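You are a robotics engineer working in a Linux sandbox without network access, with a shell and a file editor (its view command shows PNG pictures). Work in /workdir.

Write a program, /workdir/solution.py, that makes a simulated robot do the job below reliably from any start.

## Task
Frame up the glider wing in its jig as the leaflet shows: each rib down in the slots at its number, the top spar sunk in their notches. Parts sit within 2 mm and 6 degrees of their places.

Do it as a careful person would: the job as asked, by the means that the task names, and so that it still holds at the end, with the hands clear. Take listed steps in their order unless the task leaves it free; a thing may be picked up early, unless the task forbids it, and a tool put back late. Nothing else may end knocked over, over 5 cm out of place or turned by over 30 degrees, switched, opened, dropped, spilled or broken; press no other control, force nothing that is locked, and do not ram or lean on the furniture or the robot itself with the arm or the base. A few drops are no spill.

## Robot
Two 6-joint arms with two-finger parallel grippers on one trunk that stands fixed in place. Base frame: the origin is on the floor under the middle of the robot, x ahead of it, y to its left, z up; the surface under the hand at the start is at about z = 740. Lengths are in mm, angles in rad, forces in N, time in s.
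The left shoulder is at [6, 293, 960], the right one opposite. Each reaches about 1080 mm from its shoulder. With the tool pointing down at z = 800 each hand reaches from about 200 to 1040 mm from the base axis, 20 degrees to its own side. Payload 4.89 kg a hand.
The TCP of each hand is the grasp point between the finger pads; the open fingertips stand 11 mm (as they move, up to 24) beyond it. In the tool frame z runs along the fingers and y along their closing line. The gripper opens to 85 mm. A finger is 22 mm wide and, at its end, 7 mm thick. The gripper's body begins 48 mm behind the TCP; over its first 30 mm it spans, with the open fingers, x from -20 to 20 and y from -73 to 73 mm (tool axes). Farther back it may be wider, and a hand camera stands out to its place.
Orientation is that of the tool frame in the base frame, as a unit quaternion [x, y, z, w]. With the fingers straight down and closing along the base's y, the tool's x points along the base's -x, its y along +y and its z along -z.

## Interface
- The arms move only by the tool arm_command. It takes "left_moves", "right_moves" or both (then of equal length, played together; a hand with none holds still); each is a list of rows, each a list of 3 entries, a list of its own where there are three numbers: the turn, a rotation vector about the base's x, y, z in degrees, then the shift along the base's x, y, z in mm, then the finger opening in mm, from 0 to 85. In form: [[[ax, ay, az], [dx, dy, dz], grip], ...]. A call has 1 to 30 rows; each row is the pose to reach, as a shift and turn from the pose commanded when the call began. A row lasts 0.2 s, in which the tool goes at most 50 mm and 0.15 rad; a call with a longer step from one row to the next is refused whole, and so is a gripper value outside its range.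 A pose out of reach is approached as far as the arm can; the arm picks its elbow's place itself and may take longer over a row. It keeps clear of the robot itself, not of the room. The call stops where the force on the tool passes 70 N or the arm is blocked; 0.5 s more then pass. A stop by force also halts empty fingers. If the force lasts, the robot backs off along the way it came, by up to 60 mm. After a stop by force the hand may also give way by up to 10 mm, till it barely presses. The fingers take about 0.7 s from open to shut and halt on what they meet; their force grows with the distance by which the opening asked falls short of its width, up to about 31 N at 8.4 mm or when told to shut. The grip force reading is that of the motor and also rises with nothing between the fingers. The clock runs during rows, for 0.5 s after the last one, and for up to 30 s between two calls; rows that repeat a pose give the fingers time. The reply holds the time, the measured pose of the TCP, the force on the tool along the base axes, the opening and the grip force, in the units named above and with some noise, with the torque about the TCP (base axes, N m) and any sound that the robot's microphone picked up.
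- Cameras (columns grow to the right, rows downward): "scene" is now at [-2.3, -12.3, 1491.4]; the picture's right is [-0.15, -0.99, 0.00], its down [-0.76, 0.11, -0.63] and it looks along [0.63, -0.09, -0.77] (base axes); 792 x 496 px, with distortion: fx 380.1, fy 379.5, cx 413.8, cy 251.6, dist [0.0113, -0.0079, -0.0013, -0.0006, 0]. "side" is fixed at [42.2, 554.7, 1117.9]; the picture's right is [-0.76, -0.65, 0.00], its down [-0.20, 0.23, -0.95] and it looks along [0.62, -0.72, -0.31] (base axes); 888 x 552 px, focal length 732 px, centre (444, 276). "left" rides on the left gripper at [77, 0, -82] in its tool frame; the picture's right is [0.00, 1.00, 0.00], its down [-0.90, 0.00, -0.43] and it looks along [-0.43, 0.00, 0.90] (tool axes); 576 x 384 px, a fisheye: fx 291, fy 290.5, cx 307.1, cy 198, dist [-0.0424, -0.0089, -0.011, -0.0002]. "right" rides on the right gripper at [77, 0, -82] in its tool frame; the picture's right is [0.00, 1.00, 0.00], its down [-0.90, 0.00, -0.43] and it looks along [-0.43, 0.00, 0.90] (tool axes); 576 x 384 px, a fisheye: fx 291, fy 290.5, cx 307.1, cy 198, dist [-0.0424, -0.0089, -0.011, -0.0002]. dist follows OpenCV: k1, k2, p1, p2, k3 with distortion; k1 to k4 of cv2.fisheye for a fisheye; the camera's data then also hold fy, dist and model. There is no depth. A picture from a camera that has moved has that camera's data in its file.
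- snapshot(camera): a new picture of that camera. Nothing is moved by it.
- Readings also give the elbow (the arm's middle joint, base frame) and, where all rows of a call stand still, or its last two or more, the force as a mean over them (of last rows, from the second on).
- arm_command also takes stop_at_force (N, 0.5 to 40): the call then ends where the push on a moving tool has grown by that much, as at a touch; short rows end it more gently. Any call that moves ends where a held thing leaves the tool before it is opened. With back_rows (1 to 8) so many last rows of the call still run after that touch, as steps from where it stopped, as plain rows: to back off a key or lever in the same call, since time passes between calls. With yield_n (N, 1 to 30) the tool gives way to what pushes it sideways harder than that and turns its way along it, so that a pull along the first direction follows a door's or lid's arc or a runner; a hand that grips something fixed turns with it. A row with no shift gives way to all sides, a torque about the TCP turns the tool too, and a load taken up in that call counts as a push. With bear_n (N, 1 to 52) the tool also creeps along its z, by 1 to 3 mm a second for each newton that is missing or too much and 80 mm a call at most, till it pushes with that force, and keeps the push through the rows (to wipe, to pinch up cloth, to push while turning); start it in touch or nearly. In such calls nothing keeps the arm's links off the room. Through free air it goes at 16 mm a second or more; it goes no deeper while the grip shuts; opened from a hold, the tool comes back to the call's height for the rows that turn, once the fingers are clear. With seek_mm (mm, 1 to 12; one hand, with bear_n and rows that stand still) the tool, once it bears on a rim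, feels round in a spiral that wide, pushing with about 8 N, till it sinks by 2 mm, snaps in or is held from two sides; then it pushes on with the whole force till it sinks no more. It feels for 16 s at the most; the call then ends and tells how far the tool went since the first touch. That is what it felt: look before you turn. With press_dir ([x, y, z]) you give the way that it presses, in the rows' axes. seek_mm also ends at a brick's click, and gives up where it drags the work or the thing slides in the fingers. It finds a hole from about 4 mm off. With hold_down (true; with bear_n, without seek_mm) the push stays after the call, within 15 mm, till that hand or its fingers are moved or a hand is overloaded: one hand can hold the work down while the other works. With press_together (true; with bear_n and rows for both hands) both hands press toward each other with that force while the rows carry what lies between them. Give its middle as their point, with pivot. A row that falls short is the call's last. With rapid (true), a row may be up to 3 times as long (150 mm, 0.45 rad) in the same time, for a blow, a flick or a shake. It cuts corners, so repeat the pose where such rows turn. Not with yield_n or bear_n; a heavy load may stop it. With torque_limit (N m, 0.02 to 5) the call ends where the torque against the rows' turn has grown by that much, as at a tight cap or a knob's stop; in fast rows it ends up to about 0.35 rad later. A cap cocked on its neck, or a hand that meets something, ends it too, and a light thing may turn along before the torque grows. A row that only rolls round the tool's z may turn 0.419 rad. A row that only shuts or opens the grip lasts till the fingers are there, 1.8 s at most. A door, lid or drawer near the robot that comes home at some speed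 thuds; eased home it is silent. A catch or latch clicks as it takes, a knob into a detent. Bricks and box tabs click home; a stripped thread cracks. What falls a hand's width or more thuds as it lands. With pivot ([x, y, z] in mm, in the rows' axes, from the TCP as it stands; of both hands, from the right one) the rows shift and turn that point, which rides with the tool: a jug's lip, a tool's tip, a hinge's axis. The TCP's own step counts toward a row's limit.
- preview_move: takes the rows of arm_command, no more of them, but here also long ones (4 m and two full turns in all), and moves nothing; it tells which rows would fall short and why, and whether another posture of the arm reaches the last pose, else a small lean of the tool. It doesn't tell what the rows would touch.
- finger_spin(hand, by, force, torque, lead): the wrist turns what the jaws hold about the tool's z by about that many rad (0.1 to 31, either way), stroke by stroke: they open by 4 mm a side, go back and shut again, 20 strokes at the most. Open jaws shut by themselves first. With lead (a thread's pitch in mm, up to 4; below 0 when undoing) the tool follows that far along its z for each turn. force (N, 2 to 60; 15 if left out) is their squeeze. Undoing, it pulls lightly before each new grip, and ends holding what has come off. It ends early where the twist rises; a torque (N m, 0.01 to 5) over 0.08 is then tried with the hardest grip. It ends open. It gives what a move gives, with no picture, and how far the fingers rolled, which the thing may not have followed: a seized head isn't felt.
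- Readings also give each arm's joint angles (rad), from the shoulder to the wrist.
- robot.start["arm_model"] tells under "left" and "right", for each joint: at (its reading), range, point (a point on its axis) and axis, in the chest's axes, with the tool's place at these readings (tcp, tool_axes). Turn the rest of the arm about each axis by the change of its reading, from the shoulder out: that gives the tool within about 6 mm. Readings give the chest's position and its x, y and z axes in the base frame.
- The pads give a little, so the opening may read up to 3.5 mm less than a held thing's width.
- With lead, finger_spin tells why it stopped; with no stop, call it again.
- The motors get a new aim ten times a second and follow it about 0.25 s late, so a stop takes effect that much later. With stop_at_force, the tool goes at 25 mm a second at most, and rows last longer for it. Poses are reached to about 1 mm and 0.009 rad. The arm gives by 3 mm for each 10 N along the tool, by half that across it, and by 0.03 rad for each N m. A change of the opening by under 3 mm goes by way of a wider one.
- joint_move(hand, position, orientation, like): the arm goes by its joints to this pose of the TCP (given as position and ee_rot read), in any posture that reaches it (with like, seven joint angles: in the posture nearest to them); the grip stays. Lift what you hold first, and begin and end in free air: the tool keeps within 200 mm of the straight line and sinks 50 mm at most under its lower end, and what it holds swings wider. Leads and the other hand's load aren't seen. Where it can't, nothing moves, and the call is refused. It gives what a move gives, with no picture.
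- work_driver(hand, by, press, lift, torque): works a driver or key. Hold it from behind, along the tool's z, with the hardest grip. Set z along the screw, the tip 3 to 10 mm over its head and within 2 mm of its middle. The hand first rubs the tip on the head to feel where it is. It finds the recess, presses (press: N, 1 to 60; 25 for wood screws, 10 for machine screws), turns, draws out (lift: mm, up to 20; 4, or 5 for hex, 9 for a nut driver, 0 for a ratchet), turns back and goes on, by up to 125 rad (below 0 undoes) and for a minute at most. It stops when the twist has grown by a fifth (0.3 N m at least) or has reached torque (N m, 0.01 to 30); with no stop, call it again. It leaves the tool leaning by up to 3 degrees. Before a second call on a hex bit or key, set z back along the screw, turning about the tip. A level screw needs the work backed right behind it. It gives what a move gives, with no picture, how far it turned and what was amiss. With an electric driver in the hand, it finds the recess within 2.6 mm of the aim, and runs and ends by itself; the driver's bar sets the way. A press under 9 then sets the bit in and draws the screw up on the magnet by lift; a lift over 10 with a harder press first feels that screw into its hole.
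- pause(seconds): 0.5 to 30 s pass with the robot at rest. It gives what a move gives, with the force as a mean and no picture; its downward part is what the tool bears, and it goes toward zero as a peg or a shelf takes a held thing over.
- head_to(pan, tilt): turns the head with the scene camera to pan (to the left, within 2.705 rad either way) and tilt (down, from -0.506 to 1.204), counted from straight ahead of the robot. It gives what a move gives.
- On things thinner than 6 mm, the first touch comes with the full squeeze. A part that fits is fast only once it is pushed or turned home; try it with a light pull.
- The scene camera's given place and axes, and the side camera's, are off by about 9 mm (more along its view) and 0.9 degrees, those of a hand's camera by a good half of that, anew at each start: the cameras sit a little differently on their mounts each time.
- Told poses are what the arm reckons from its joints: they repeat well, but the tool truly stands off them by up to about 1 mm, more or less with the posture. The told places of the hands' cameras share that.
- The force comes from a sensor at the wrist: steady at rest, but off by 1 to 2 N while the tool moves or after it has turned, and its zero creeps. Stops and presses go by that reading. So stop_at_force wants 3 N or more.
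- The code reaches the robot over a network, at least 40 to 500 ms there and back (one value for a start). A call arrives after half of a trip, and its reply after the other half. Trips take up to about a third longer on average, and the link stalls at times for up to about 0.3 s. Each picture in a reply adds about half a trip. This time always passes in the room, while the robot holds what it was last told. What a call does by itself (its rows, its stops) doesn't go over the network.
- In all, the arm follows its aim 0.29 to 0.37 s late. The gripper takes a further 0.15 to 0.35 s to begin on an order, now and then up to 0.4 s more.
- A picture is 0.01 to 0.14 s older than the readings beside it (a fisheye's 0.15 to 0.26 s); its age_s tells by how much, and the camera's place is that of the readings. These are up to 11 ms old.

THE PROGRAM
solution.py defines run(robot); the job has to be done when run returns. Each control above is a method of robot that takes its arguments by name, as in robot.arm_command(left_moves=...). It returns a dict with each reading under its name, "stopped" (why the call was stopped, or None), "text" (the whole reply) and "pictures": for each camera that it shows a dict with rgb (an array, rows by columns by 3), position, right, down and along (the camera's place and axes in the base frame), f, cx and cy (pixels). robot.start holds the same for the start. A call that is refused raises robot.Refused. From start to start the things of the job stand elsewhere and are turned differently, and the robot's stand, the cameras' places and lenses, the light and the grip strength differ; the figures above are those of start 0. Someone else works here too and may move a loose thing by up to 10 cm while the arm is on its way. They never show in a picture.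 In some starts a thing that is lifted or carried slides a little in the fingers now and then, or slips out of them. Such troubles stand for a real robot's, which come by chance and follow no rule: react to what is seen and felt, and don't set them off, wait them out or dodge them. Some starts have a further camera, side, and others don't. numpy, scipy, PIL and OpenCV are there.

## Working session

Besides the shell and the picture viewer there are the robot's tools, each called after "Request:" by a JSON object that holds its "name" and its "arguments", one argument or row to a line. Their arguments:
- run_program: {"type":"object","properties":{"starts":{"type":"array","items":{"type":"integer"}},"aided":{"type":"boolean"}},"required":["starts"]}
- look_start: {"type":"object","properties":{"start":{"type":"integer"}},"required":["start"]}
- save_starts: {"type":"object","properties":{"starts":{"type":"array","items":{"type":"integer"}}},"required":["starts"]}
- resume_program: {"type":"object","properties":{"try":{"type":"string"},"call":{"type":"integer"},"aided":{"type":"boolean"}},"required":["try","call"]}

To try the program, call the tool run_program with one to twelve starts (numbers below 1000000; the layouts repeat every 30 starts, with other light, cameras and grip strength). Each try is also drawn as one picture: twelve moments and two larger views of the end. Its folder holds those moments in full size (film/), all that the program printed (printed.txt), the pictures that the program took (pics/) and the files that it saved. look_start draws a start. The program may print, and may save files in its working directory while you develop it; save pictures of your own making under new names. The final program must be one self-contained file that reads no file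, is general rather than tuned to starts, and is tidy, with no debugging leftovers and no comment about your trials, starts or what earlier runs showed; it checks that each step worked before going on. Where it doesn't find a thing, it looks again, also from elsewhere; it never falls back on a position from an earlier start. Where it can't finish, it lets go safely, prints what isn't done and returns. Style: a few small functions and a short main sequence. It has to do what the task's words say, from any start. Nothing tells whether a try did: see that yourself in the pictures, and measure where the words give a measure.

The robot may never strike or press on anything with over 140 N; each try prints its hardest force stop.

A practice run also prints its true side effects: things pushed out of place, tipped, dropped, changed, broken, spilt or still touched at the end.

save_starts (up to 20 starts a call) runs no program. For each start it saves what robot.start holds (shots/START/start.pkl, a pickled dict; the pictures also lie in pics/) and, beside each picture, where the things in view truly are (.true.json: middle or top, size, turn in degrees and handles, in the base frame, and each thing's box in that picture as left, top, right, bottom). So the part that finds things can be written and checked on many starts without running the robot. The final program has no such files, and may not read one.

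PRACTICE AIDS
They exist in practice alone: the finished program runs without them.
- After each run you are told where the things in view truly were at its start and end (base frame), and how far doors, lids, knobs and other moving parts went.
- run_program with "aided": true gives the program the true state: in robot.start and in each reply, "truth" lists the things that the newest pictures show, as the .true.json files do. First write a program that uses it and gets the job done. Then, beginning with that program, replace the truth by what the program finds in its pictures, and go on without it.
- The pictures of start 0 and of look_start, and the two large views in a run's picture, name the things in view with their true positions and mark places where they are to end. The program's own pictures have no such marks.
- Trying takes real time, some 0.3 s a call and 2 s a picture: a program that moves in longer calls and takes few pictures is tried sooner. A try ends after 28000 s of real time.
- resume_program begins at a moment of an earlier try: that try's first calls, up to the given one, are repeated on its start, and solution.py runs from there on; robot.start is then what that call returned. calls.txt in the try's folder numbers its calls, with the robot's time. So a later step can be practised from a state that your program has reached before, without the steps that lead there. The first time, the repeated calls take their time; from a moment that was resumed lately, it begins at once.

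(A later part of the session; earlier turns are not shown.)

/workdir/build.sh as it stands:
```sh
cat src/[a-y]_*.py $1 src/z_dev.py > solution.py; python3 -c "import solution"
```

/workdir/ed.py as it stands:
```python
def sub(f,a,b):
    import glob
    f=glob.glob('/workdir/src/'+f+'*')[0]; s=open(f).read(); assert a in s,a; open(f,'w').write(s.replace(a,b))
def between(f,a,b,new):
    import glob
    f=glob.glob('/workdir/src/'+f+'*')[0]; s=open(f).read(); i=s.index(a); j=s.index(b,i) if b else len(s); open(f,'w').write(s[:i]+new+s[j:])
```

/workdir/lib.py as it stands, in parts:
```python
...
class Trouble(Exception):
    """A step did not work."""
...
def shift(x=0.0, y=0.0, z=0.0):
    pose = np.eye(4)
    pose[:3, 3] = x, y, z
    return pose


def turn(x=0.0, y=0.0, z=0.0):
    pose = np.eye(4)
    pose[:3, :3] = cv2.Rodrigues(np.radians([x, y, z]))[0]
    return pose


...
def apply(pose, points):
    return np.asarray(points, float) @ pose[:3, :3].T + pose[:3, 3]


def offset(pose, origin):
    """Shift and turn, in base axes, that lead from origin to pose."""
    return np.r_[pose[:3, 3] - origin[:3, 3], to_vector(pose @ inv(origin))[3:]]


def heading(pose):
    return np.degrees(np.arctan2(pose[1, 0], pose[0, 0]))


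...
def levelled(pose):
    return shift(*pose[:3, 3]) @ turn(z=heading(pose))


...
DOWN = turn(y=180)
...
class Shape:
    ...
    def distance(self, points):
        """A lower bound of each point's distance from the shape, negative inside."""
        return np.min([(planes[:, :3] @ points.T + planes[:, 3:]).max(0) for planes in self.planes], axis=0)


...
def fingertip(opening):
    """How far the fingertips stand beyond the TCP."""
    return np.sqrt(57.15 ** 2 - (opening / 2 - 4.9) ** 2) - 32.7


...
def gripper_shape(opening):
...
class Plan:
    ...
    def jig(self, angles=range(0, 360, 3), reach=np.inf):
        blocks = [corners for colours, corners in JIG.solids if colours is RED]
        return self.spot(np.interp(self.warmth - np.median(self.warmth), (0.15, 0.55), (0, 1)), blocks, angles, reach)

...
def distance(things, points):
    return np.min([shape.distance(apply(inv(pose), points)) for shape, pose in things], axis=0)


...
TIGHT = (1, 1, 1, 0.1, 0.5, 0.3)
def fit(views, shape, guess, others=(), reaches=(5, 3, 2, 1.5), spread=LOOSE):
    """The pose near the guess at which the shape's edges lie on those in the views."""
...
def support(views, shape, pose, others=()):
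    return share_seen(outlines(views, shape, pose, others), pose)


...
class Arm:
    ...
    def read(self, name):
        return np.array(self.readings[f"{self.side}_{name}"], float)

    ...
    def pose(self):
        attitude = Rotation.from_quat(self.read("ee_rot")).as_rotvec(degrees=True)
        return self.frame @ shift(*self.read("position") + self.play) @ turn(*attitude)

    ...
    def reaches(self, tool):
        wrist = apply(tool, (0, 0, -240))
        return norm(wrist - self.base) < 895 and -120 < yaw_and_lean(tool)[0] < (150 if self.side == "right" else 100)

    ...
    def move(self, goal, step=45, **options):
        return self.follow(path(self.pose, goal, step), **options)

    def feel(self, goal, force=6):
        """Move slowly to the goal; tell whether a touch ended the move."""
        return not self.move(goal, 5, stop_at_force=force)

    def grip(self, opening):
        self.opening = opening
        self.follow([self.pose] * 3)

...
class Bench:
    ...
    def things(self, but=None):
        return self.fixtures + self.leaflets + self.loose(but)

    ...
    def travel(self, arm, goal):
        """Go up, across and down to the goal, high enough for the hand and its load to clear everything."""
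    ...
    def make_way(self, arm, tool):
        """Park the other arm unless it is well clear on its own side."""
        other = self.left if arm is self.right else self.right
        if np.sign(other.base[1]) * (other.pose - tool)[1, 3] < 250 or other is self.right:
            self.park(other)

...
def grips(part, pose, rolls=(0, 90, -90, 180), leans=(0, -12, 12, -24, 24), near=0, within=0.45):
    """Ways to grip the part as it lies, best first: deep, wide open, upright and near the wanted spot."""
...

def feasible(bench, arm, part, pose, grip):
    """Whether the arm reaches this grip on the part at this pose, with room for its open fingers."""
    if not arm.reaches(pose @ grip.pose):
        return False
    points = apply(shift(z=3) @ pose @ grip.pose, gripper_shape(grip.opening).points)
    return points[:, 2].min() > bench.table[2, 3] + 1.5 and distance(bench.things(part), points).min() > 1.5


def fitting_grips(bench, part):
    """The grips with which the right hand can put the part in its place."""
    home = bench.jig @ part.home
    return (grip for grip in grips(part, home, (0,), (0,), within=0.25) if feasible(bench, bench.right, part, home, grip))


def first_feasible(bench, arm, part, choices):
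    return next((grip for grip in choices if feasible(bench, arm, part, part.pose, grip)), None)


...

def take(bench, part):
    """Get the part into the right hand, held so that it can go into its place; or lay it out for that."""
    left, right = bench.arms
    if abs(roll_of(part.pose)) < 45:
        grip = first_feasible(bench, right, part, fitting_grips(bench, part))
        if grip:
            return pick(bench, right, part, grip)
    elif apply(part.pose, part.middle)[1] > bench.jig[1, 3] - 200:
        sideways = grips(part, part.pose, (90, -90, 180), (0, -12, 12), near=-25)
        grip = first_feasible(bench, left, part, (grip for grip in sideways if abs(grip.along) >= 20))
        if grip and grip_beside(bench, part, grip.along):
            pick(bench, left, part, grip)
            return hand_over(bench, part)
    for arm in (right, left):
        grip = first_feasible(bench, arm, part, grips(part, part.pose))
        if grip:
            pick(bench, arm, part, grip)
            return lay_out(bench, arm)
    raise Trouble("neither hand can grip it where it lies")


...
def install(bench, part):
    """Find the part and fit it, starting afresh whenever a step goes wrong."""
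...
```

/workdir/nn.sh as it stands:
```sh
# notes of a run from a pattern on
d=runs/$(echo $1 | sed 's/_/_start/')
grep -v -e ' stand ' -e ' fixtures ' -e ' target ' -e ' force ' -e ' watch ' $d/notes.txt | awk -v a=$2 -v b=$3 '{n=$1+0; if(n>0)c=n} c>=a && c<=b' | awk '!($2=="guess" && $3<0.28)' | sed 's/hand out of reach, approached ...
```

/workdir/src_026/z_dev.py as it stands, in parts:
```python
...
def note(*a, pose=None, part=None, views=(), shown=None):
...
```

Request:
{"name": "run_program", "arguments": {
  "starts": [140,141,142,143,144,145,146,147,148,149],
  "aided": true
}}

```text
start 140: the program ran to its end; ended at 602 s after 186 calls; force stops 0; side effects: none; picture: runs/027_start140/film.png
truly, at the start (base frame, mm): leading edge strip middle [626.0, 109.0, 759.0], turned 0.0 degrees; spruce spar middle [626.0, 143.0, 755.0], turned 0.0 degrees; spruce spar middle [626.0, 171.0, 755.0], turned 0.0 degrees; trailing edge strip middle [631.0, 210.0, 756.0], turned 11.0 degrees; wing rib middle [642.0, -352.0, 755.0], turned 0.0 degrees; wing rib middle [546.0, -352.0, 755.0], turned 0.0 degrees; wing rib middle [706.0, -352.0, 755.0], turned 0.0 degrees; wing rib middle [578.0, -352.0, 755.0], turned 0.0 degrees; wing rib middle [674.0, -352.0, 755.0], turned 0.0 degrees; wing rib middle [610.0, -352.0, 755.0], turned 0.0 degrees; green receiver card middle [656.0, 324.0, 766.0], turned -90.0 degrees; red receiver card middle [656.0, 358.0, 766.0], turned -90.0 degrees; blue receiver card middle [656.0, 392.0, 766.0], turned -90.0 degrees; timer battery middle [556.0, 395.0, 752.0], turned -86.0 degrees; yellow receiver card middle [656.0, 426.0, 766.0], turned -90.0 degrees; wing leaflet middle [906.0, -66.0, 873.0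], turned -92.0 degrees
truly, at the end (base frame, mm): leading edge strip middle [557.0, -90.0, 767.0], turned -90.0 degrees; spruce spar middle [626.0, 143.0, 755.0], turned 0.0 degrees; spruce spar middle [594.0, -90.0, 763.0], turned -90.0 degrees; trailing edge strip middle [524.0, -93.0, 750.0], turned -90.0 degrees; wing rib middle [642.0, -352.0, 755.0], turned 0.0 degrees; wing rib middle [546.0, -352.0, 755.0], turned 0.0 degrees; wing rib middle [706.0, -352.0, 755.0], turned 0.0 degrees; wing rib middle [578.0, -352.0, 755.0], turned 0.0 degrees; wing rib middle [674.0, -352.0, 755.0], turned 0.0 degrees; wing rib middle [610.0, -352.0, 755.0], turned 0.0 degrees; timer antenna middle [501.0, 485.0, 776.0], turned 90.0 degrees; timer battery middle [556.0, 395.0, 752.0], turned -86.0 degrees; thumb nut middle [501.0, 575.0, 746.0], turned 90.0 degrees; yellow receiver card middle [656.0, 426.0, 766.0], turned -90.0 degrees; blue receiver card middle [656.0, 392.0, 766.0], turned -90.0 degrees; red receiver card middle [656.0, 358.0, 766.0], turned -90.0 degrees
trailing edge: it slipped out of the fingers
trailing edge: the fingers did not get hold of it
trailing edge: neither hand can grip it where it lies
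trailing edge: neither hand can grip it where it lies
trailing edge: neither hand can grip it where it lies
trailing edge: neither hand can grip it where it lies
trailing edge: neither hand can grip it where it lies
trailing edge: neither hand can grip it where it lies
trailing edge: neither hand can grip it where it lies
trailing edge: neither hand can grip it where it lies
Stopped: the trailing edge could not be fitted. Not in place: trailing edge, rib 1, rib 2, rib 3, rib 4, rib 5, rib 6, top spar.
cpu 401 calls 187 pics 83

start 141: the program ran to its end; ended at 1266 s after 496 calls; force stops 0; side effects: none; picture: runs/027_start141/film.png
truly, at the start (base frame, mm): leading edge strip middle [601.0, 32.0, 754.0], turned 169.0 degrees; spruce spar middle [726.0, 93.0, 755.0], turned 0.0 degrees; spruce spar middle [726.0, 121.0, 755.0], turned 0.0 degrees; trailing edge strip middle [726.0, 156.0, 756.0], turned 10.0 degrees; wing rib middle [742.0, -402.0, 755.0], turned 0.0 degrees; wing rib middle [646.0, -402.0, 755.0], turned 0.0 degrees; wing rib middle [806.0, -402.0, 755.0], turned 0.0 degrees; wing rib middle [678.0, -402.0, 755.0], turned 0.0 degrees; wing rib middle [774.0, -402.0, 755.0], turned 0.0 degrees; wing rib middle [710.0, -402.0, 755.0], turned 0.0 degrees; green receiver card middle [756.0, 274.0, 766.0], turned -90.0 degrees; timer battery middle [656.0, 345.0, 752.0], turned -86.0 degrees; red receiver card middle [756.0, 308.0, 766.0], turned -90.0 degrees; timer antenna middle [601.0, 435.0, 776.0], turned 90.0 degrees; blue receiver card middle [756.0, 342.0, 766.0], turned -90.0 degrees; yellow receiver card middle [756.0, 376.0, 766.0], turned -90.0 degrees
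truly, at the end (base frame, mm): leading edge strip middle [656.0, -139.0, 767.0], turned -90.0 degrees; spruce spar middle [694.0, -139.0, 778.0], turned 90.0 degrees; spruce spar middle [694.0, -140.0, 763.0], turned -90.0 degrees; trailing edge strip middle [770.0, -139.0, 764.0], turned -90.0 degrees; wing rib middle [723.0, -14.0, 771.0], turned -90.0 degrees; wing rib middle [718.0, -64.0, 771.0], turned -90.0 degrees; wing rib middle [714.0, -114.0, 771.0], turned -90.0 degrees; wing rib middle [709.0, -164.0, 771.0], turned -90.0 degrees; wing rib middle [705.0, -214.0, 771.0], turned -90.0 degrees; wing rib middle [700.0, -264.0, 771.0], turned -90.0 degrees; timer antenna middle [601.0, 435.0, 776.0], turned 90.0 degrees; thumb nut middle [601.0, 525.0, 746.0], turned 90.0 degrees; timer battery middle [656.0, 345.0, 752.0], turned -86.0 degrees; lap timer base middle [716.0, 530.0, 779.0], turned -90.0 degrees; yellow receiver card middle [756.0, 376.0, 766.0], turned -90.0 degrees; blue receiver card middle [756.0, 342.0, 766.0], turned -90.0 degrees
leading edge: it slipped out of the fingers
trailing edge: it slipped out of the fingers
rib 1: it slipped out of the fingers
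rib 5: it slipped out of the fingers
cpu 525 calls 497 pics 200

start 142: the program ran to its end; ended at 1119 s after 409 calls; force stops 0; side effects: none; picture: runs/027_start142/film.png
truly, at the start (base frame, mm): leading edge strip middle [738.0, -24.0, 747.0], turned -85.0 degrees; spruce spar middle [626.0, 143.0, 755.0], turned 0.0 degrees; spruce spar middle [542.0, 117.0, 755.0], turned -1.0 degrees; trailing edge strip middle [626.0, 206.0, 756.0], turned 10.0 degrees; wing rib middle [642.0, -352.0, 755.0], turned 0.0 degrees; wing rib middle [546.0, -352.0, 755.0], turned 0.0 degrees; wing rib middle [706.0, -352.0, 755.0], turned 0.0 degrees; wing rib middle [578.0, -352.0, 755.0], turned 0.0 degrees; wing rib middle [674.0, -352.0, 755.0], turned 0.0 degrees; wing rib middle [610.0, -352.0, 755.0], turned 0.0 degrees; green receiver card middle [656.0, 324.0, 766.0], turned -90.0 degrees; red receiver card middle [656.0, 358.0, 766.0], turned -90.0 degrees; wing leaflet middle [899.0, -27.0, 873.0], turned -95.0 degrees; blue receiver card middle [656.0, 392.0, 766.0], turned -90.0 degrees; timer battery middle [556.0, 395.0, 752.0], turned -86.0 degrees; yellow receiver card middle [656.0, 426.0, 766.0], turned -90.0 degrees
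truly, at the end (base frame, mm): leading edge strip middle [556.0, -90.0, 767.0], turned -90.0 degrees; spruce spar middle [594.0, -90.0, 763.0], turned -90.0 degrees; spruce spar middle [593.0, -90.0, 778.0], turned 90.0 degrees; trailing edge strip middle [670.0, -90.0, 764.0], turned -90.0 degrees; wing rib middle [622.0, 35.0, 771.0], turned -90.0 degrees; wing rib middle [618.0, -15.0, 771.0], turned -90.0 degrees; wing rib middle [613.0, -65.0, 771.0], turned -90.0 degrees; wing rib middle [609.0, -115.0, 771.0], turned -90.0 degrees; wing rib middle [605.0, -165.0, 771.0], turned -90.0 degrees; wing rib middle [600.0, -215.0, 771.0], turned -90.0 degrees; timer antenna middle [501.0, 485.0, 776.0], turned 90.0 degrees; timer battery middle [556.0, 395.0, 752.0], turned -86.0 degrees; thumb nut middle [501.0, 575.0, 746.0], turned 90.0 degrees; yellow receiver card middle [656.0, 426.0, 766.0], turned -90.0 degrees; blue receiver card middle [656.0, 392.0, 766.0], turned -90.0 degrees; red receiver card middle [656.0, 358.0, 766.0], turned -90.0 degrees
trailing edge: it slipped out of the fingers
rib 4: it slipped out of the fingers
top spar: it slipped out of the fingers
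cpu 340 calls 410 pics 174

start 143: the program ran to its end; ended at 1034 s after 394 calls; force stops 0; side effects: none; picture: runs/027_start143/film.png
truly, at the start (base frame, mm): leading edge strip middle [726.0, 59.0, 759.0], turned 0.0 degrees; spruce spar middle [726.0, 93.0, 755.0], turned 0.0 degrees; spruce spar middle [726.0, 121.0, 755.0], turned 0.0 degrees; trailing edge strip middle [726.0, 156.0, 756.0], turned 10.0 degrees; wing rib middle [742.0, -402.0, 755.0], turned 0.0 degrees; wing rib middle [646.0, -402.0, 755.0], turned 0.0 degrees; wing rib middle [806.0, -402.0, 755.0], turned 0.0 degrees; wing rib middle [678.0, -402.0, 755.0], turned 0.0 degrees; wing rib middle [774.0, -402.0, 755.0], turned 0.0 degrees; wing rib middle [710.0, -402.0, 755.0], turned 0.0 degrees; green receiver card middle [756.0, 274.0, 766.0], turned -90.0 degrees; red receiver card middle [756.0, 308.0, 766.0], turned -90.0 degrees; timer battery middle [656.0, 345.0, 752.0], turned -86.0 degrees
truly, at the end (base frame, mm): leading edge strip middle [656.0, -140.0, 767.0], turned -90.0 degrees; spruce spar middle [694.0, -140.0, 778.0], turned 90.0 degrees; spruce spar middle [694.0, -141.0, 763.0], turned -90.0 degrees; trailing edge strip middle [770.0, -140.0, 764.0], turned -90.0 degrees; wing rib middle [723.0, -15.0, 771.0], turned -90.0 degrees; wing rib middle [718.0, -65.0, 771.0], turned -90.0 degrees; wing rib middle [714.0, -115.0, 771.0], turned -90.0 degrees; wing rib middle [710.0, -165.0, 771.0], turned -90.0 degrees; wing rib middle [705.0, -215.0, 771.0], turned -90.0 degrees; wing rib middle [701.0, -266.0, 771.0], turned -90.0 degrees; timer antenna middle [601.0, 435.0, 776.0], turned 90.0 degrees; thumb nut middle [601.0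, 525.0, 746.0], turned 90.0 degrees; timer battery middle [656.0, 345.0, 752.0], turned -86.0 degrees; lap timer base middle [716.0, 530.0, 779.0], turned -90.0 degrees; yellow receiver card middle [756.0, 376.0, 766.0], turned -90.0 degrees; blue receiver card middle [756.0, 342.0, 766.0], turned -90.0 degrees
trailing edge: it slipped out of the fingers
rib 3: it slipped out of the fingers
top spar: it slipped out of the fingers
cpu 346 calls 395 pics 168

start 144: the program ran to its end; ended at 1181 s after 482 calls; force stops 0; side effects: none; picture: runs/027_start144/film.png
truly, at the start (base frame, mm): leading edge strip middle [676.0, 59.0, 759.0], turned 0.0 degrees; spruce spar middle [676.0, 93.0, 755.0], turned 0.0 degrees; spruce spar middle [676.0, 121.0, 755.0], turned 0.0 degrees; trailing edge strip middle [676.0, 156.0, 756.0], turned 10.0 degrees; wing rib middle [692.0, -402.0, 755.0], turned 0.0 degrees; wing rib middle [596.0, -402.0, 755.0], turned 0.0 degrees; wing rib middle [756.0, -402.0, 755.0], turned 0.0 degrees; wing rib middle [628.0, -402.0, 755.0], turned 0.0 degrees; wing rib middle [724.0, -402.0, 755.0], turned 0.0 degrees; wing rib middle [660.0, -402.0, 755.0], turned 0.0 degrees; green receiver card middle [706.0, 274.0, 766.0], turned -90.0 degrees; red receiver card middle [706.0, 308.0, 766.0], turned -90.0 degrees; blue receiver card middle [706.0, 342.0, 766.0], turned -90.0 degrees; timer battery middle [606.0, 345.0, 752.0], turned -86.0 degrees; yellow receiver card middle [706.0, 376.0, 766.0], turned -90.0 degrees; timer antenna middle [551.0, 435.0, 776.0], turned 90.0 degrees
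truly, at the end (base frame, mm): leading edge strip middle [606.0, -140.0, 767.0], turned -90.0 degrees; spruce spar middle [644.0, -140.0, 778.0], turned -90.0 degrees; spruce spar middle [644.0, -140.0, 763.0], turned -90.0 degrees; trailing edge strip middle [720.0, -139.0, 764.0], turned -90.0 degrees; wing rib middle [673.0, -15.0, 771.0], turned -90.0 degrees; wing rib middle [668.0, -65.0, 771.0], turned -90.0 degrees; wing rib middle [664.0, -115.0, 771.0], turned -90.0 degrees; wing rib middle [659.0, -164.0, 771.0], turned -89.0 degrees; wing rib middle [655.0, -215.0, 771.0], turned -89.0 degrees; wing rib middle [651.0, -264.0, 771.0], turned -89.0 degrees; timer antenna middle [551.0, 435.0, 776.0], turned 90.0 degrees; thumb nut middle [551.0, 525.0, 746.0], turned 90.0 degrees; timer battery middle [606.0, 345.0, 752.0], turned -86.0 degrees; lap timer base middle [666.0, 530.0, 779.0], turned -90.0 degrees; yellow receiver card middle [706.0, 376.0, 766.0], turned -90.0 degrees; blue receiver card middle [706.0, 342.0, 766.0], turned -90.0 degrees
leading edge: it slipped out of the fingers
leading edge: it cannot be passed to the other hand
trailing edge: it slipped out of the fingers
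rib 1: it slipped out of the fingers
cpu 586 calls 483 pics 198

start 145: the program ran to its end; ended at 938 s after 375 calls; force stops 0; side effects: none; picture: runs/027_start145/film.png
truly, at the start (base frame, mm): leading edge strip middle [626.0, 109.0, 759.0], turned 0.0 degrees; spruce spar middle [626.0, 143.0, 755.0], turned 0.0 degrees; spruce spar middle [623.0, 174.0, 755.0], turned -1.0 degrees; trailing edge strip middle [626.0, 206.0, 756.0], turned 10.0 degrees; wing rib middle [642.0, -352.0, 755.0], turned 0.0 degrees; wing rib middle [546.0, -352.0, 755.0], turned 0.0 degrees; wing rib middle [706.0, -352.0, 755.0], turned 0.0 degrees; wing rib middle [578.0, -352.0, 755.0], turned 0.0 degrees; wing rib middle [674.0, -352.0, 755.0], turned 0.0 degrees; wing rib middle [610.0, -352.0, 755.0], turned 0.0 degrees; green receiver card middle [656.0, 324.0, 766.0], turned -90.0 degrees; red receiver card middle [656.0, 358.0, 766.0], turned -90.0 degrees; blue receiver card middle [656.0, 392.0, 766.0], turned -90.0 degrees; timer battery middle [556.0, 395.0, 752.0], turned -86.0 degrees; yellow receiver card middle [656.0, 426.0, 766.0], turned -90.0 degrees; wing leaflet middle [879.0, -187.0, 873.0], turned -83.0 degrees
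truly, at the end (base frame, mm): leading edge strip middle [556.0, -90.0, 767.0], turned -90.0 degrees; spruce spar middle [626.0, 143.0, 755.0], turned 0.0 degrees; spruce spar middle [594.0, -90.0, 763.0], turned -90.0 degrees; trailing edge strip middle [670.0, -89.0, 764.0], turned -90.0 degrees; wing rib middle [622.0, 35.0, 771.0], turned -89.0 degrees; wing rib middle [618.0, -15.0, 771.0], turned -89.0 degrees; wing rib middle [613.0, -65.0, 771.0], turned -89.0 degrees; wing rib middle [510.0, 28.0, 741.0], turned -179.0 degrees; wing rib middle [674.0, -352.0, 755.0], turned 0.0 degrees; wing rib middle [610.0, -352.0, 755.0], turned 0.0 degrees; timer antenna middle [501.0, 485.0, 776.0], turned 90.0 degrees; timer battery middle [556.0, 395.0, 752.0], turned -86.0 degrees; thumb nut middle [501.0, 575.0, 746.0], turned 90.0 degrees; yellow receiver card middle [656.0, 426.0, 766.0], turned -90.0 degrees; blue receiver card middle [656.0, 392.0, 766.0], turned -90.0 degrees; red receiver card middle [656.0, 358.0, 766.0], turned -90.0 degrees
bottom spar: it slipped out of the fingers
trailing edge: it slipped out of the fingers
rib 4: it slipped out of the fingers
rib 4: the fingers did not get hold of it
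rib 4: it has been moved
rib 4: neither hand can grip it where it lies
rib 4: neither hand can grip it where it lies
rib 4: neither hand can grip it where it lies
rib 4: neither hand can grip it where it lies
rib 4: neither hand can grip it where it lies
rib 4: neither hand can grip it where it lies
Stopped: the rib 4 could not be fitted. Not in place: rib 4, rib 5, rib 6, top spar.
cpu 411 calls 376 pics 157

start 146: the program ran to its end; ended at 589 s after 185 calls; force stops 0; side effects: none; picture: runs/027_start146/film.png
truly, at the start (base frame, mm): leading edge strip middle [461.0, -144.0, 754.0], turned 56.0 degrees; spruce spar middle [606.0, 121.0, 755.0], turned -3.0 degrees; spruce spar middle [626.0, 171.0, 755.0], turned 0.0 degrees; trailing edge strip middle [626.0, 206.0, 756.0], turned 10.0 degrees; wing rib middle [642.0, -352.0, 755.0], turned 0.0 degrees; wing rib middle [546.0, -352.0, 755.0], turned 0.0 degrees; wing rib middle [706.0, -352.0, 755.0], turned 0.0 degrees; wing rib middle [578.0, -352.0, 755.0], turned 0.0 degrees; wing rib middle [674.0, -352.0, 755.0], turned 0.0 degrees; wing rib middle [610.0, -352.0, 755.0], turned 0.0 degrees; green receiver card middle [656.0, 324.0, 766.0], turned -90.0 degrees; wing leaflet middle [851.0, -128.0, 873.0], turned -91.0 degrees; red receiver card middle [656.0, 358.0, 766.0], turned -90.0 degrees; blue receiver card middle [656.0, 392.0, 766.0], turned -90.0 degrees; timer battery middle [556.0, 395.0, 752.0], turned -86.0 degrees; yellow receiver card middle [656.0, 426.0, 766.0], turned -90.0 degrees
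truly, at the end (base frame, mm): leading edge strip middle [557.0, -90.0, 767.0], turned -90.0 degrees; spruce spar middle [606.0, 121.0, 755.0], turned -3.0 degrees; spruce spar middle [594.0, -90.0, 763.0], turned -90.0 degrees; trailing edge strip middle [509.0, -68.0, 744.0], turned -82.0 degrees; wing rib middle [642.0, -352.0, 755.0], turned 0.0 degrees; wing rib middle [546.0, -352.0, 755.0], turned 0.0 degrees; wing rib middle [706.0, -352.0, 755.0], turned 0.0 degrees; wing rib middle [578.0, -352.0, 755.0], turned 0.0 degrees; wing rib middle [674.0, -352.0, 755.0], turned 0.0 degrees; wing rib middle [610.0, -352.0, 755.0], turned 0.0 degrees; timer antenna middle [501.0, 485.0, 776.0], turned 90.0 degrees; timer battery middle [556.0, 395.0, 752.0], turned -86.0 degrees; thumb nut middle [501.0, 575.0, 746.0], turned 90.0 degrees; yellow receiver card middle [656.0, 426.0, 766.0], turned -90.0 degrees; blue receiver card middle [656.0, 392.0, 766.0], turned -90.0 degrees; red receiver card middle [656.0, 358.0, 766.0], turned -90.0 degrees
trailing edge: it slipped out of the fingers
trailing edge: it slipped out of the fingers
trailing edge: neither hand can grip it where it lies
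trailing edge: neither hand can grip it where it lies
trailing edge: neither hand can grip it where it lies
trailing edge: neither hand can grip it where it lies
trailing edge: neither hand can grip it where it lies
trailing edge: neither hand can grip it where it lies
trailing edge: neither hand can grip it where it lies
trailing edge: neither hand can grip it where it lies
Stopped: the trailing edge could not be fitted. Not in place: trailing edge, rib 1, rib 2, rib 3, rib 4, rib 5, rib 6, top spar.
cpu 385 calls 186 pics 81

start 147: the program ran to its end; ended at 1137 s after 502 calls; force stops 0; side effects: none; picture: runs/027_start147/film.png
truly, at the start (base frame, mm): leading edge strip middle [532.0, 71.0, 746.0], turned -178.0 degrees; spruce spar middle [626.0, 143.0, 755.0], turned 0.0 degrees; spruce spar middle [626.0, 171.0, 755.0], turned 0.0 degrees; trailing edge strip middle [626.0, 206.0, 756.0], turned 10.0 degrees; wing rib middle [642.0, -352.0, 755.0], turned 0.0 degrees; wing rib middle [546.0, -352.0, 755.0], turned 0.0 degrees; wing rib middle [706.0, -352.0, 755.0], turned 0.0 degrees; wing rib middle [578.0, -352.0, 755.0], turned 0.0 degrees; wing rib middle [674.0, -352.0, 755.0], turned 0.0 degrees; wing rib middle [610.0, -352.0, 755.0], turned 0.0 degrees; green receiver card middle [656.0, 324.0, 766.0], turned -90.0 degrees; red receiver card middle [656.0, 358.0, 766.0], turned -90.0 degrees; blue receiver card middle [656.0, 392.0, 766.0], turned -90.0 degrees; yellow receiver card middle [656.0, 426.0, 766.0], turned -90.0 degrees; timer battery middle [556.0, 395.0, 752.0], turned -86.0 degrees; timer antenna middle [501.0, 485.0, 776.0], turned 90.0 degrees
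truly, at the end (base frame, mm): leading edge strip middle [556.0, -90.0, 767.0], turned -90.0 degrees; spruce spar middle [594.0, -89.0, 778.0], turned 90.0 degrees; spruce spar middle [594.0, -90.0, 763.0], turned -90.0 degrees; trailing edge strip middle [670.0, -90.0, 764.0], turned -90.0 degrees; wing rib middle [623.0, 35.0, 771.0], turned -90.0 degrees; wing rib middle [618.0, -15.0, 771.0], turned -90.0 degrees; wing rib middle [614.0, -65.0, 771.0], turned -90.0 degrees; wing rib middle [610.0, -115.0, 771.0], turned -90.0 degrees; wing rib middle [605.0, -165.0, 771.0], turned -90.0 degrees; wing rib middle [601.0, -215.0, 771.0], turned -90.0 degrees; timer antenna middle [501.0, 485.0, 776.0], turned 90.0 degrees; timer battery middle [556.0, 395.0, 752.0], turned -86.0 degrees; thumb nut middle [501.0, 575.0, 746.0], turned 90.0 degrees; yellow receiver card middle [656.0, 426.0, 766.0], turned -90.0 degrees; blue receiver card middle [656.0, 392.0, 766.0], turned -90.0 degrees; red receiver card middle [656.0, 358.0, 766.0], turned -90.0 degrees
trailing edge: it slipped out of the fingers
rib 1: it slipped out of the fingers
top spar: it slipped out of the fingers
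cpu 356 calls 503 pics 212

start 148: the program ran to its end; ended at 1198 s after 446 calls; force stops 0; side effects: none; picture: runs/027_start148/film.png
truly, at the start (base frame, mm): leading edge strip middle [626.0, 109.0, 759.0], turned 0.0 degrees; spruce spar middle [628.0, 135.0, 755.0], turned 0.0 degrees; spruce spar middle [626.0, 171.0, 755.0], turned 0.0 degrees; trailing edge strip middle [626.0, 206.0, 756.0], turned 10.0 degrees; wing rib middle [642.0, -352.0, 755.0], turned 0.0 degrees; wing rib middle [546.0, -352.0, 755.0], turned 0.0 degrees; wing rib middle [706.0, -352.0, 755.0], turned 0.0 degrees; wing rib middle [578.0, -352.0, 755.0], turned 0.0 degrees; wing rib middle [674.0, -352.0, 755.0], turned 0.0 degrees; wing rib middle [610.0, -352.0, 755.0], turned 0.0 degrees; green receiver card middle [656.0, 324.0, 766.0], turned -90.0 degrees; red receiver card middle [656.0, 358.0, 766.0], turned -90.0 degrees; timer battery middle [556.0, 395.0, 752.0], turned -86.0 degrees; blue receiver card middle [656.0, 392.0, 766.0], turned -90.0 degrees; yellow receiver card middle [656.0, 426.0, 766.0], turned -90.0 degrees; timer antenna middle [501.0, 485.0, 776.0], turned 90.0 degrees
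truly, at the end (base frame, mm): leading edge strip middle [556.0, -90.0, 767.0], turned -90.0 degrees; spruce spar middle [594.0, -90.0, 763.0], turned -90.0 degrees; spruce spar middle [594.0, -90.0, 778.0], turned -90.0 degrees; trailing edge strip middle [669.0, -90.0, 764.0], turned -90.0 degrees; wing rib middle [622.0, 35.0, 771.0], turned -90.0 degrees; wing rib middle [618.0, -15.0, 771.0], turned -90.0 degrees; wing rib middle [614.0, -65.0, 771.0], turned -90.0 degrees; wing rib middle [609.0, -115.0, 771.0], turned -90.0 degrees; wing rib middle [605.0, -165.0, 771.0], turned -90.0 degrees; wing rib middle [601.0, -215.0, 771.0], turned -90.0 degrees; timer antenna middle [501.0, 485.0, 776.0], turned 90.0 degrees; timer battery middle [556.0, 395.0, 752.0], turned -86.0 degrees; thumb nut middle [501.0, 575.0, 746.0], turned 90.0 degrees; yellow receiver card middle [656.0, 426.0, 766.0], turned -90.0 degrees; blue receiver card middle [656.0, 392.0, 766.0], turned -90.0 degrees; red receiver card middle [656.0, 358.0, 766.0], turned -90.0 degrees
leading edge: it slipped out of the fingers
trailing edge: it slipped out of the fingers
trailing edge: it slipped out of the fingers
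rib 6: it slipped out of the fingers
cpu 513 calls 447 pics 186

start 149: the program ran to its end; ended at 1041 s after 441 calls; force stops 0; side effects: none; picture: runs/027_start149/film.png
truly, at the start (base frame, mm): leading edge strip middle [770.0, -103.0, 747.0], turned -88.0 degrees; spruce spar middle [644.0, 106.0, 751.0], turned 15.0 degrees; spruce spar middle [625.0, 169.0, 755.0], turned -2.0 degrees; trailing edge strip middle [626.0, 206.0, 756.0], turned 10.0 degrees; wing rib middle [642.0, -352.0, 755.0], turned 0.0 degrees; wing rib middle [546.0, -352.0, 755.0], turned 0.0 degrees; wing rib middle [706.0, -352.0, 755.0], turned 0.0 degrees; wing rib middle [578.0, -352.0, 755.0], turned 0.0 degrees; wing rib middle [674.0, -352.0, 755.0], turned 0.0 degrees; wing rib middle [610.0, -352.0, 755.0], turned 0.0 degrees; wing leaflet middle [917.0, -65.0, 873.0], turned -91.0 degrees; green receiver card middle [656.0, 324.0, 766.0], turned -90.0 degrees; red receiver card middle [656.0, 358.0, 766.0], turned -90.0 degrees; blue receiver card middle [656.0, 392.0, 766.0], turned -90.0 degrees; timer battery middle [556.0, 395.0, 752.0], turned -86.0 degrees; yellow receiver card middle [656.0, 426.0, 766.0], turned -90.0 degrees
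truly, at the end (base frame, mm): leading edge strip middle [556.0, -90.0, 767.0], turned -90.0 degrees; spruce spar middle [594.0, -89.0, 763.0], turned -90.0 degrees; spruce spar middle [594.0, -90.0, 778.0], turned 90.0 degrees; trailing edge strip middle [670.0, -89.0, 764.0], turned -90.0 degrees; wing rib middle [623.0, 35.0, 771.0], turned -90.0 degrees; wing rib middle [618.0, -15.0, 771.0], turned -90.0 degrees; wing rib middle [614.0, -65.0, 771.0], turned -90.0 degrees; wing rib middle [609.0, -115.0, 771.0], turned -90.0 degrees; wing rib middle [605.0, -165.0, 771.0], turned -89.0 degrees; wing rib middle [600.0, -215.0, 771.0], turned -89.0 degrees; timer antenna middle [501.0, 485.0, 776.0], turned 90.0 degrees; timer battery middle [556.0, 395.0, 752.0], turned -86.0 degrees; thumb nut middle [501.0, 575.0, 746.0], turned 90.0 degrees; yellow receiver card middle [656.0, 426.0, 766.0], turned -90.0 degrees; blue receiver card middle [656.0, 392.0, 766.0], turned -90.0 degrees; red receiver card middle [656.0, 358.0, 766.0], turned -90.0 degrees
bottom spar: it slipped out of the fingers
trailing edge: it slipped out of the fingers
rib 6: it slipped out of the fingers
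cpu 407 calls 442 pics 186
```

```bash
cd /workdir && sh nn.sh 027_140 110 165 | cut -c1-140 | head -24; echo; sh nn.sh 027_145 295 360 | cut -c1-140|head -24; echo; sh nn.sh 027_146 110 165 | cut -c1-140| head -30
```

```text
112 width 19.60 [0.0 0.6 -0.3 -0.3 -0.1 0.4]
115 DROP trailing edge [499.2 -91.2 839.6]
>> trailing edge: it slipped out of the fingers
128 guess 0.42 @[520.4 -96.6 741.0] h90 r-166 err[-0.6 -3.6 -9.0] y-83 t45
128 guess 0.42 @[520.4 -96.6 741.0] h90 r-166 err[-0.6 -3.6 -9.0] y-83 t45
133 confirm trailing edge 0.48 @[520.5 -93.5 751.0] h90 r-20 err[-0.5 -0.5 1.0] y-83 t45
133 guess 0.42 @[520.4 -96.6 741.0] h90 r-166 err[-0.6 -3.6 -9.0] y-83 t45
133 guess 0.33 @[797.8 21.1 747.2] h91 r-0 err[276.8 114.1 -2.8] y-83 t45
137 confirm trailing edge 0.35 @[522.5 -93.5 745.1] h-90 r-22 err[1.5 -0.5 -4.9] y-83 t45
141 confirm trailing edge 0.23 @[800.1 88.7 742.8] h90 r0 err[279.1 181.7 -7.2] y-83 t45
145 confirm trailing edge 0.19 @[707.5 108.8 764.8] h-90 r-0 err[186.5 201.8 14.8] y-83 t45
147 pick right 0.34 grip [20.0 -0.0 23.2 0.0 -0.0 0.0] 19.78 32 @[521.1 -93.5 751.2] h90 r-20 err[0.1 -0.5 1.2] y-83 t45
  [149] stopped in row 7 (right hand): touch
151 width 4.50 [0.9 0.3 3.2 -0.0 -0.6 0.1]
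>> trailing edge: the fingers did not get hold of it
157 confirm trailing edge 0.68 @[523.8 -93.6 750.3] h-90 r91 err[-0.2 -0.6 0.3] y-90 t90
>> trailing edge: neither hand can grip it where it lies
161 confirm trailing edge 0.74 @[523.8 -93.4 750.7] h-90 r91 err[-0.2 -0.4 0.7] y-90 t90
>> trailing edge: neither hand can grip it where it lies
165 confirm trailing edge 0.75 @[523.9 -93.5 750.6] h-90 r91 err[-0.1 -0.5 0.6] y-90 t90
>> trailing edge: neither hand can grip it where it lies

295 guess 0.88 @[596.6 -258.5 752.5] h41 r101 err[-1.4 -0.5 1.5] y90 t102
295 guess 0.36 @[672.8 -348.8 756.0] h90 r0 err[74.8 -90.8 5.0] y90 t102
295 guess 0.32 @[541.3 173.6 762.0] h-89 r-17 err[-56.7 431.6 11.0] y90 t102
295 guess 0.28 @[621.1 -230.4 768.5] h-120 r2 err[23.1 27.6 17.5] y90 t102
299 confirm rib 4 0.82 @[596.9 -257.9 751.6] h41 r102 err[-1.1 0.1 0.6] y90 t102
302 pick left 0.56 grip [-14.9 19.2 5.4 -102.0 -0.0 0.0] 20.87 33 @[596.9 -257.9 751.8] h41 r102 err[-1.1 0.1 0.8] y90 t102
  [304] stopped in row 7 (left hand): touch
306 width 3.30 [-0.5 -0.5 0.7 0.1 0.1 -0.3]
>> rib 4: the fingers did not get hold of it
313 confirm rib 4 0.84 @[591.0 -260.4 750.5] h39 r114 err[-1.0 0.6 0.5] y111 t114
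315 pick right 0.75 grip [15.1 22.7 10.4 -90.0 -0.0 0.0] 20.80 28 @[591.2 -260.6 750.4] h39 r114 err[-0.8 0.4 0.4] y111 t114
  [317] stopped in row 7 (right hand): touch
319 width 20.80 [-0.3 0.9 -0.9 0.2 -0.2 -0.1]
328 confirm rib 4 0.80 @[476.7 -11.0 741.9] h88 r90 err[-1.3 0.0 0.9] y-179 t90
331 pick left 0.10 grip [35.1 22.8 8.9 -90.0 -0.0 0.0] 17.70 30 @[477.7 -10.7 742.0] h90 r90 err[-32.3 -38.7 1.0] y-179 t90
>> rib 4: it has been moved
336 confirm rib 4 0.03 @[479.9 -6.5 743.4] h89 r90 err[-30.1 -34.5 2.4] y-179 t90
349 guess 0.88 @[508.7 27.6 743.0] h87 r91 err[-1.3 -0.4 2.0] y-179 t90
349 guess 0.49 @[672.6 -355.6 755.9] h90 r-0 err[162.6 -383.6 14.9] y-179 t90
349 guess 0.34 @[520.0 32.2 761.9] h-72 r-5 err[10.0 4.2 20.9] y-179 t90
349 guess 0.29 @[510.7 -3.7 743.9] h-83 r85 err[0.7 -31.7 2.9] y-179 t90
354 confirm rib 4 0.84 @[509.1 27.7 742.2] h88 r89 err[-0.9 -0.3 1.2] y-179 t90
>> rib 4: neither hand can grip it where it lies
358 confirm rib 4 0.81 @[509.1 28.0 742.2] h88 r90 err[-0.9 0.0 1.2] y-179 t90

112 DROP trailing edge [496.5 -68.5 840.0]
>> trailing edge: it slipped out of the fingers
125 guess 0.84 @[496.8 -69.2 745.3] h-92 r-0 err[-0.2 -1.2 1.3] y-81 t0
125 guess 0.84 @[496.8 -69.2 745.3] h-92 r-0 err[-0.2 -1.2 1.3] y-81 t0
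125 guess 0.39 @[502.7 -70.9 752.3] h88 r90 err[5.7 -2.9 8.3] y-81 t0
125 guess 0.39 @[499.4 -19.3 749.1] h88 r-166 err[2.4 48.7 5.1] y-81 t0
130 confirm trailing edge 0.69 @[497.0 -68.2 745.5] h-92 r0 err[0.0 -0.2 1.5] y-81 t0
133 pick right 0.64 grip [0.0 -0.0 23.2 0.0 -0.0 0.0] 19.78 32 @[497.5 -68.3 745.5] h-92 r0 err[0.5 -0.3 1.5] y-81 t0
  [135] stopped in row 7 (right hand): touch
137 width 19.50 [0.5 0.2 0.1 0.1 0.0 -0.2]
  [139] stopped in row 7 (right hand): the held thing left the tool; the commanded pose is now the measured one
>> trailing edge: it slipped out of the fingers
151 guess 0.75 @[509.7 -69.1 745.5] h-92 r-0 err[0.7 -1.1 1.5] y-82 t0
151 guess 0.75 @[509.7 -69.1 745.5] h-92 r-0 err[0.7 -1.1 1.5] y-82 t0
156 confirm trailing edge 0.70 @[509.9 -68.5 745.6] h-92 r0 err[0.9 -0.5 1.6] y-82 t0
>> trailing edge: neither hand can grip it where it lies
160 confirm trailing edge 0.71 @[509.9 -68.4 745.2] h-92 r1 err[0.9 -0.4 1.2] y-82 t0
>> trailing edge: neither hand can grip it where it lies
164 confirm trailing edge 0.70 @[509.9 -68.5 745.4] h-92 r0 err[0.9 -0.5 1.4] y-82 t0
>> trailing edge: neither hand can grip it where it lies
```

```bash
cd /workdir && python3 - <<'E'
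from ed import *
sub('f_','''def feasible(bench, arm, part, pose, grip):
    """Whether the arm reaches this grip on the part at this pose, with room for its open fingers."""
    if not arm.reaches(pose @ grip.pose):
        return False
    points = apply(shift(z=3) @ pose @ grip.pose, gripper_shape(grip.opening).points)
''','''def feasible(bench, arm, part, tool, opening):
    """Whether the arm reaches this tool pose at the part, with room for its fingers."""
    if not arm.reaches(tool):
        return False
    points = apply(shift(z=3) @ tool, gripper_shape(opening).points)
''')
sub('f_','''    return (grip for grip in grips(part, home, (0,), (0,), within=0.25) if feasible(bench, bench.right, part, home, grip))
''','''    upright = grips(part, home, (0,), (0,), within=0.25)
    return (grip for grip in upright if feasible(bench, bench.right, part, home @ grip.pose, grip.opening))
''')
sub('f_','feasible(bench, arm, part, part.pose, grip)), None)','feasible(bench, arm, part, part.pose @ grip.pose, grip.opening)), None)')
sub('f_','''def take(bench, part):''','''def touches(part):
    """Tool poses with the shut fingertips on top of the part, those near its middle first."""
    frame = levelled(part.pose @ shift(*part.middle))
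    for along, across in sorted(product(range(-6, 7), repeat=2), key=norm):
        spot = frame @ shift(20 * along, 2.5 * across)
        points = apply(inv(spot) @ part.pose, part.shape.points)
        under = points[(np.abs(points[:, :2]) < (10, 5)).all(1), 2]
        for end in (0, 180) if len(under) else ():
            yield spot @ shift(z=under.max() + fingertip(0)) @ turn(z=end) @ DOWN


def draw_clear(bench, part):
    """Press the fingertips on a part that lies too close to something and draw it to where there is more room."""
    def room(way):
        moved = np.concatenate([apply(shift(*share * way) @ part.pose, part.shape.points) for share in (0.3, 0.6, 1)])
        return np.interp(distance(bench.things(part), moved), (-2, 0, 15), (-50, 0, 15)).mean()

    way = max((apply(turn(z=heading(part.pose) + angle), (30, 0, 0)) for angle in range(0, 360, 45)), key=room)
    for arm, tool in product((bench.right, bench.left), touches(part)):
        if all(feasible(bench, arm, part, shift(*share * way - (0, 0, 2)) @ tool, 0) for share in (0, 0.5, 1)):
            bench.make_way(arm, tool)
            arm.opening = 0
            bench.travel(arm, shift(z=20) @ tool)
            if arm.feel(shift(z=-12) @ tool, 4):
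                note('drag', way, offset(arm.pose, tool), arm.read('force'))
                arm.move(shift(*way) @ arm.pose, 3, bear_n=5)
                note('dragged', offset(arm.pose, tool), arm.read('force'))
                part.pose = shift(*way) @ part.pose
            arm.move(shift(z=40) @ arm.pose, 10)
            return
    raise Trouble("neither hand can get at it where it lies")


def take(bench, part):''')
sub('f_','''    raise Trouble("neither hand can grip it where it lies")
''','''    draw_clear(bench, part)
''')
sub('f_','"""Get the part into the right hand, held so that it can go into its place; or lay it out for that."""','"""Get the part into the right hand, held so that it can go into its place; or move it to where that is possible."""')
E
cat > exp_resume.py <<'E'


def build(bench):
    for p in bench.parts:
        home = bench.jig @ p.home
        o = bench.fixtures + [(q.shape, q.pose) for q in bench.parts[:bench.parts.index(p)]]
        s = support(bench.first_views, p.shape, fit(bench.first_views, p.shape, home, o, (3, 2), TIGHT), o)
        note('resume', p.name, s)
        if s < 0.42: break
        p.pose = home
    if bench.parts[-1].pose is not None and bench.parts[-1].pose[1, 3] < bench.jig[1, 3] + 20: bench.parts[-1].pose = None
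    install(bench, p)
E
sh build.sh exp_resume.py; for s in 140 145 146; do tail -n 1 runs/027_start$s/calls.txt | cut -c1-100; done
```

```text
186 601.5 s arm_command
375 938.2 s arm_command
185 588.9 s arm_command
```

Request:
{"name": "resume_program", "arguments": {
  "try": "027_start140",
  "call": 186,
  "aided": true
}}

```text
start 140: the program ran to its end; ended at 1788 s after 316 calls; force stops 0; side effects: none; picture: runs/028_start140/film.png
truly, at the start (base frame, mm): leading edge strip middle [626.0, 109.0, 759.0], turned 0.0 degrees; spruce spar middle [626.0, 143.0, 755.0], turned 0.0 degrees; spruce spar middle [626.0, 171.0, 755.0], turned 0.0 degrees; trailing edge strip middle [631.0, 210.0, 756.0], turned 11.0 degrees; wing rib middle [642.0, -352.0, 755.0], turned 0.0 degrees; wing rib middle [546.0, -352.0, 755.0], turned 0.0 degrees; wing rib middle [706.0, -352.0, 755.0], turned 0.0 degrees; wing rib middle [578.0, -352.0, 755.0], turned 0.0 degrees; wing rib middle [674.0, -352.0, 755.0], turned 0.0 degrees; wing rib middle [610.0, -352.0, 755.0], turned 0.0 degrees; green receiver card middle [656.0, 324.0, 766.0], turned -90.0 degrees; red receiver card middle [656.0, 358.0, 766.0], turned -90.0 degrees; blue receiver card middle [656.0, 392.0, 766.0], turned -90.0 degrees; timer battery middle [556.0, 395.0, 752.0], turned -86.0 degrees; yellow receiver card middle [656.0, 426.0, 766.0], turned -90.0 degrees; wing leaflet middle [906.0, -66.0, 873.0], turned -92.0 degrees
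truly, at the end (base frame, mm): leading edge strip middle [557.0, -90.0, 767.0], turned -90.0 degrees; spruce spar middle [626.0, 143.0, 755.0], turned 0.0 degrees; spruce spar middle [594.0, -90.0, 763.0], turned -90.0 degrees; trailing edge strip middle [509.0, -87.0, 741.0], turned -101.0 degrees; wing rib middle [642.0, -352.0, 755.0], turned 0.0 degrees; wing rib middle [546.0, -352.0, 755.0], turned 0.0 degrees; wing rib middle [706.0, -352.0, 755.0], turned 0.0 degrees; wing rib middle [578.0, -352.0, 755.0], turned 0.0 degrees; wing rib middle [674.0, -352.0, 755.0], turned 0.0 degrees; wing rib middle [610.0, -352.0, 755.0], turned 0.0 degrees; timer antenna middle [501.0, 485.0, 776.0], turned 90.0 degrees; timer battery middle [556.0, 395.0, 752.0], turned -86.0 degrees; thumb nut middle [501.0, 575.0, 746.0], turned 90.0 degrees; yellow receiver card middle [656.0, 426.0, 766.0], turned -90.0 degrees; blue receiver card middle [656.0, 392.0, 766.0], turned -90.0 degrees; red receiver card middle [656.0, 358.0, 766.0], turned -90.0 degrees
Stopped: the trailing edge could not be fitted. Not in place: trailing edge, rib 1, rib 2, rib 3, rib 4, rib 5, rib 6, top spar.
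cpu 875 calls 317 pics 117
```

Request:
{"name": "resume_program", "arguments": {
  "try": "027_start146",
  "call": 185,
  "aided": true
}}

```text
start 146: the program ran to its end; ended at 882 s after 92 calls; force stops 0; side effects: none; picture: runs/029_start146/film.png
truly, at the start (base frame, mm): leading edge strip middle [461.0, -144.0, 754.0], turned 56.0 degrees; spruce spar middle [606.0, 121.0, 755.0], turned -3.0 degrees; spruce spar middle [626.0, 171.0, 755.0], turned 0.0 degrees; trailing edge strip middle [626.0, 206.0, 756.0], turned 10.0 degrees; wing rib middle [642.0, -352.0, 755.0], turned 0.0 degrees; wing rib middle [546.0, -352.0, 755.0], turned 0.0 degrees; wing rib middle [706.0, -352.0, 755.0], turned 0.0 degrees; wing rib middle [578.0, -352.0, 755.0], turned 0.0 degrees; wing rib middle [674.0, -352.0, 755.0], turned 0.0 degrees; wing rib middle [610.0, -352.0, 755.0], turned 0.0 degrees; green receiver card middle [656.0, 324.0, 766.0], turned -90.0 degrees; wing leaflet middle [851.0, -128.0, 873.0], turned -91.0 degrees; red receiver card middle [656.0, 358.0, 766.0], turned -90.0 degrees; blue receiver card middle [656.0, 392.0, 766.0], turned -90.0 degrees; timer battery middle [556.0, 395.0, 752.0], turned -86.0 degrees; yellow receiver card middle [656.0, 426.0, 766.0], turned -90.0 degrees
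truly, at the end (base frame, mm): leading edge strip middle [557.0, -90.0, 767.0], turned -90.0 degrees; spruce spar middle [606.0, 121.0, 755.0], turned -3.0 degrees; spruce spar middle [594.0, -90.0, 763.0], turned -90.0 degrees; trailing edge strip middle [670.0, -89.0, 764.0], turned -90.0 degrees; wing rib middle [642.0, -352.0, 755.0], turned 0.0 degrees; wing rib middle [546.0, -352.0, 755.0], turned 0.0 degrees; wing rib middle [706.0, -352.0, 755.0], turned 0.0 degrees; wing rib middle [578.0, -352.0, 755.0], turned 0.0 degrees; wing rib middle [674.0, -352.0, 755.0], turned 0.0 degrees; wing rib middle [610.0, -352.0, 755.0], turned 0.0 degrees; timer antenna middle [501.0, 485.0, 776.0], turned 90.0 degrees; timer battery middle [556.0, 395.0, 752.0], turned -86.0 degrees; thumb nut middle [501.0, 575.0, 746.0], turned 90.0 degrees; yellow receiver card middle [656.0, 426.0, 766.0], turned -90.0 degrees; blue receiver card middle [656.0, 392.0, 766.0], turned -90.0 degrees; red receiver card middle [656.0, 358.0, 766.0], turned -90.0 degrees
trailing edge: it slipped out of the fingers
cpu 177 calls 93 pics 38
```

Request:
{"name": "resume_program", "arguments": {
  "try": "027_start145",
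  "call": 375,
  "aided": true
}}

```text
start 145: the program ran to its end; ended at 1241 s after 110 calls; force stops 0; side effects: none; picture: runs/030_start145/film.png
truly, at the start (base frame, mm): leading edge strip middle [626.0, 109.0, 759.0], turned 0.0 degrees; spruce spar middle [626.0, 143.0, 755.0], turned 0.0 degrees; spruce spar middle [623.0, 174.0, 755.0], turned -1.0 degrees; trailing edge strip middle [626.0, 206.0, 756.0], turned 10.0 degrees; wing rib middle [642.0, -352.0, 755.0], turned 0.0 degrees; wing rib middle [546.0, -352.0, 755.0], turned 0.0 degrees; wing rib middle [706.0, -352.0, 755.0], turned 0.0 degrees; wing rib middle [578.0, -352.0, 755.0], turned 0.0 degrees; wing rib middle [674.0, -352.0, 755.0], turned 0.0 degrees; wing rib middle [610.0, -352.0, 755.0], turned 0.0 degrees; green receiver card middle [656.0, 324.0, 766.0], turned -90.0 degrees; red receiver card middle [656.0, 358.0, 766.0], turned -90.0 degrees; blue receiver card middle [656.0, 392.0, 766.0], turned -90.0 degrees; timer battery middle [556.0, 395.0, 752.0], turned -86.0 degrees; yellow receiver card middle [656.0, 426.0, 766.0], turned -90.0 degrees; wing leaflet middle [879.0, -187.0, 873.0], turned -83.0 degrees
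truly, at the end (base frame, mm): leading edge strip middle [556.0, -90.0, 767.0], turned -90.0 degrees; spruce spar middle [626.0, 143.0, 755.0], turned 0.0 degrees; spruce spar middle [594.0, -90.0, 763.0], turned -90.0 degrees; trailing edge strip middle [670.0, -89.0, 764.0], turned -90.0 degrees; wing rib middle [622.0, 35.0, 771.0], turned -90.0 degrees; wing rib middle [618.0, -14.0, 771.0], turned -89.0 degrees; wing rib middle [613.0, -65.0, 771.0], turned -90.0 degrees; wing rib middle [609.0, -114.0, 771.0], turned -90.0 degrees; wing rib middle [674.0, -352.0, 755.0], turned 0.0 degrees; wing rib middle [610.0, -352.0, 755.0], turned 0.0 degrees; timer antenna middle [501.0, 485.0, 776.0], turned 90.0 degrees; timer battery middle [556.0, 395.0, 752.0], turned -86.0 degrees; thumb nut middle [501.0, 575.0, 746.0], turned 90.0 degrees; yellow receiver card middle [656.0, 426.0, 766.0], turned -90.0 degrees; blue receiver card middle [656.0, 392.0, 766.0], turned -90.0 degrees; red receiver card middle [656.0, 358.0, 766.0], turned -90.0 degrees
cpu 145 calls 111 pics 43
```

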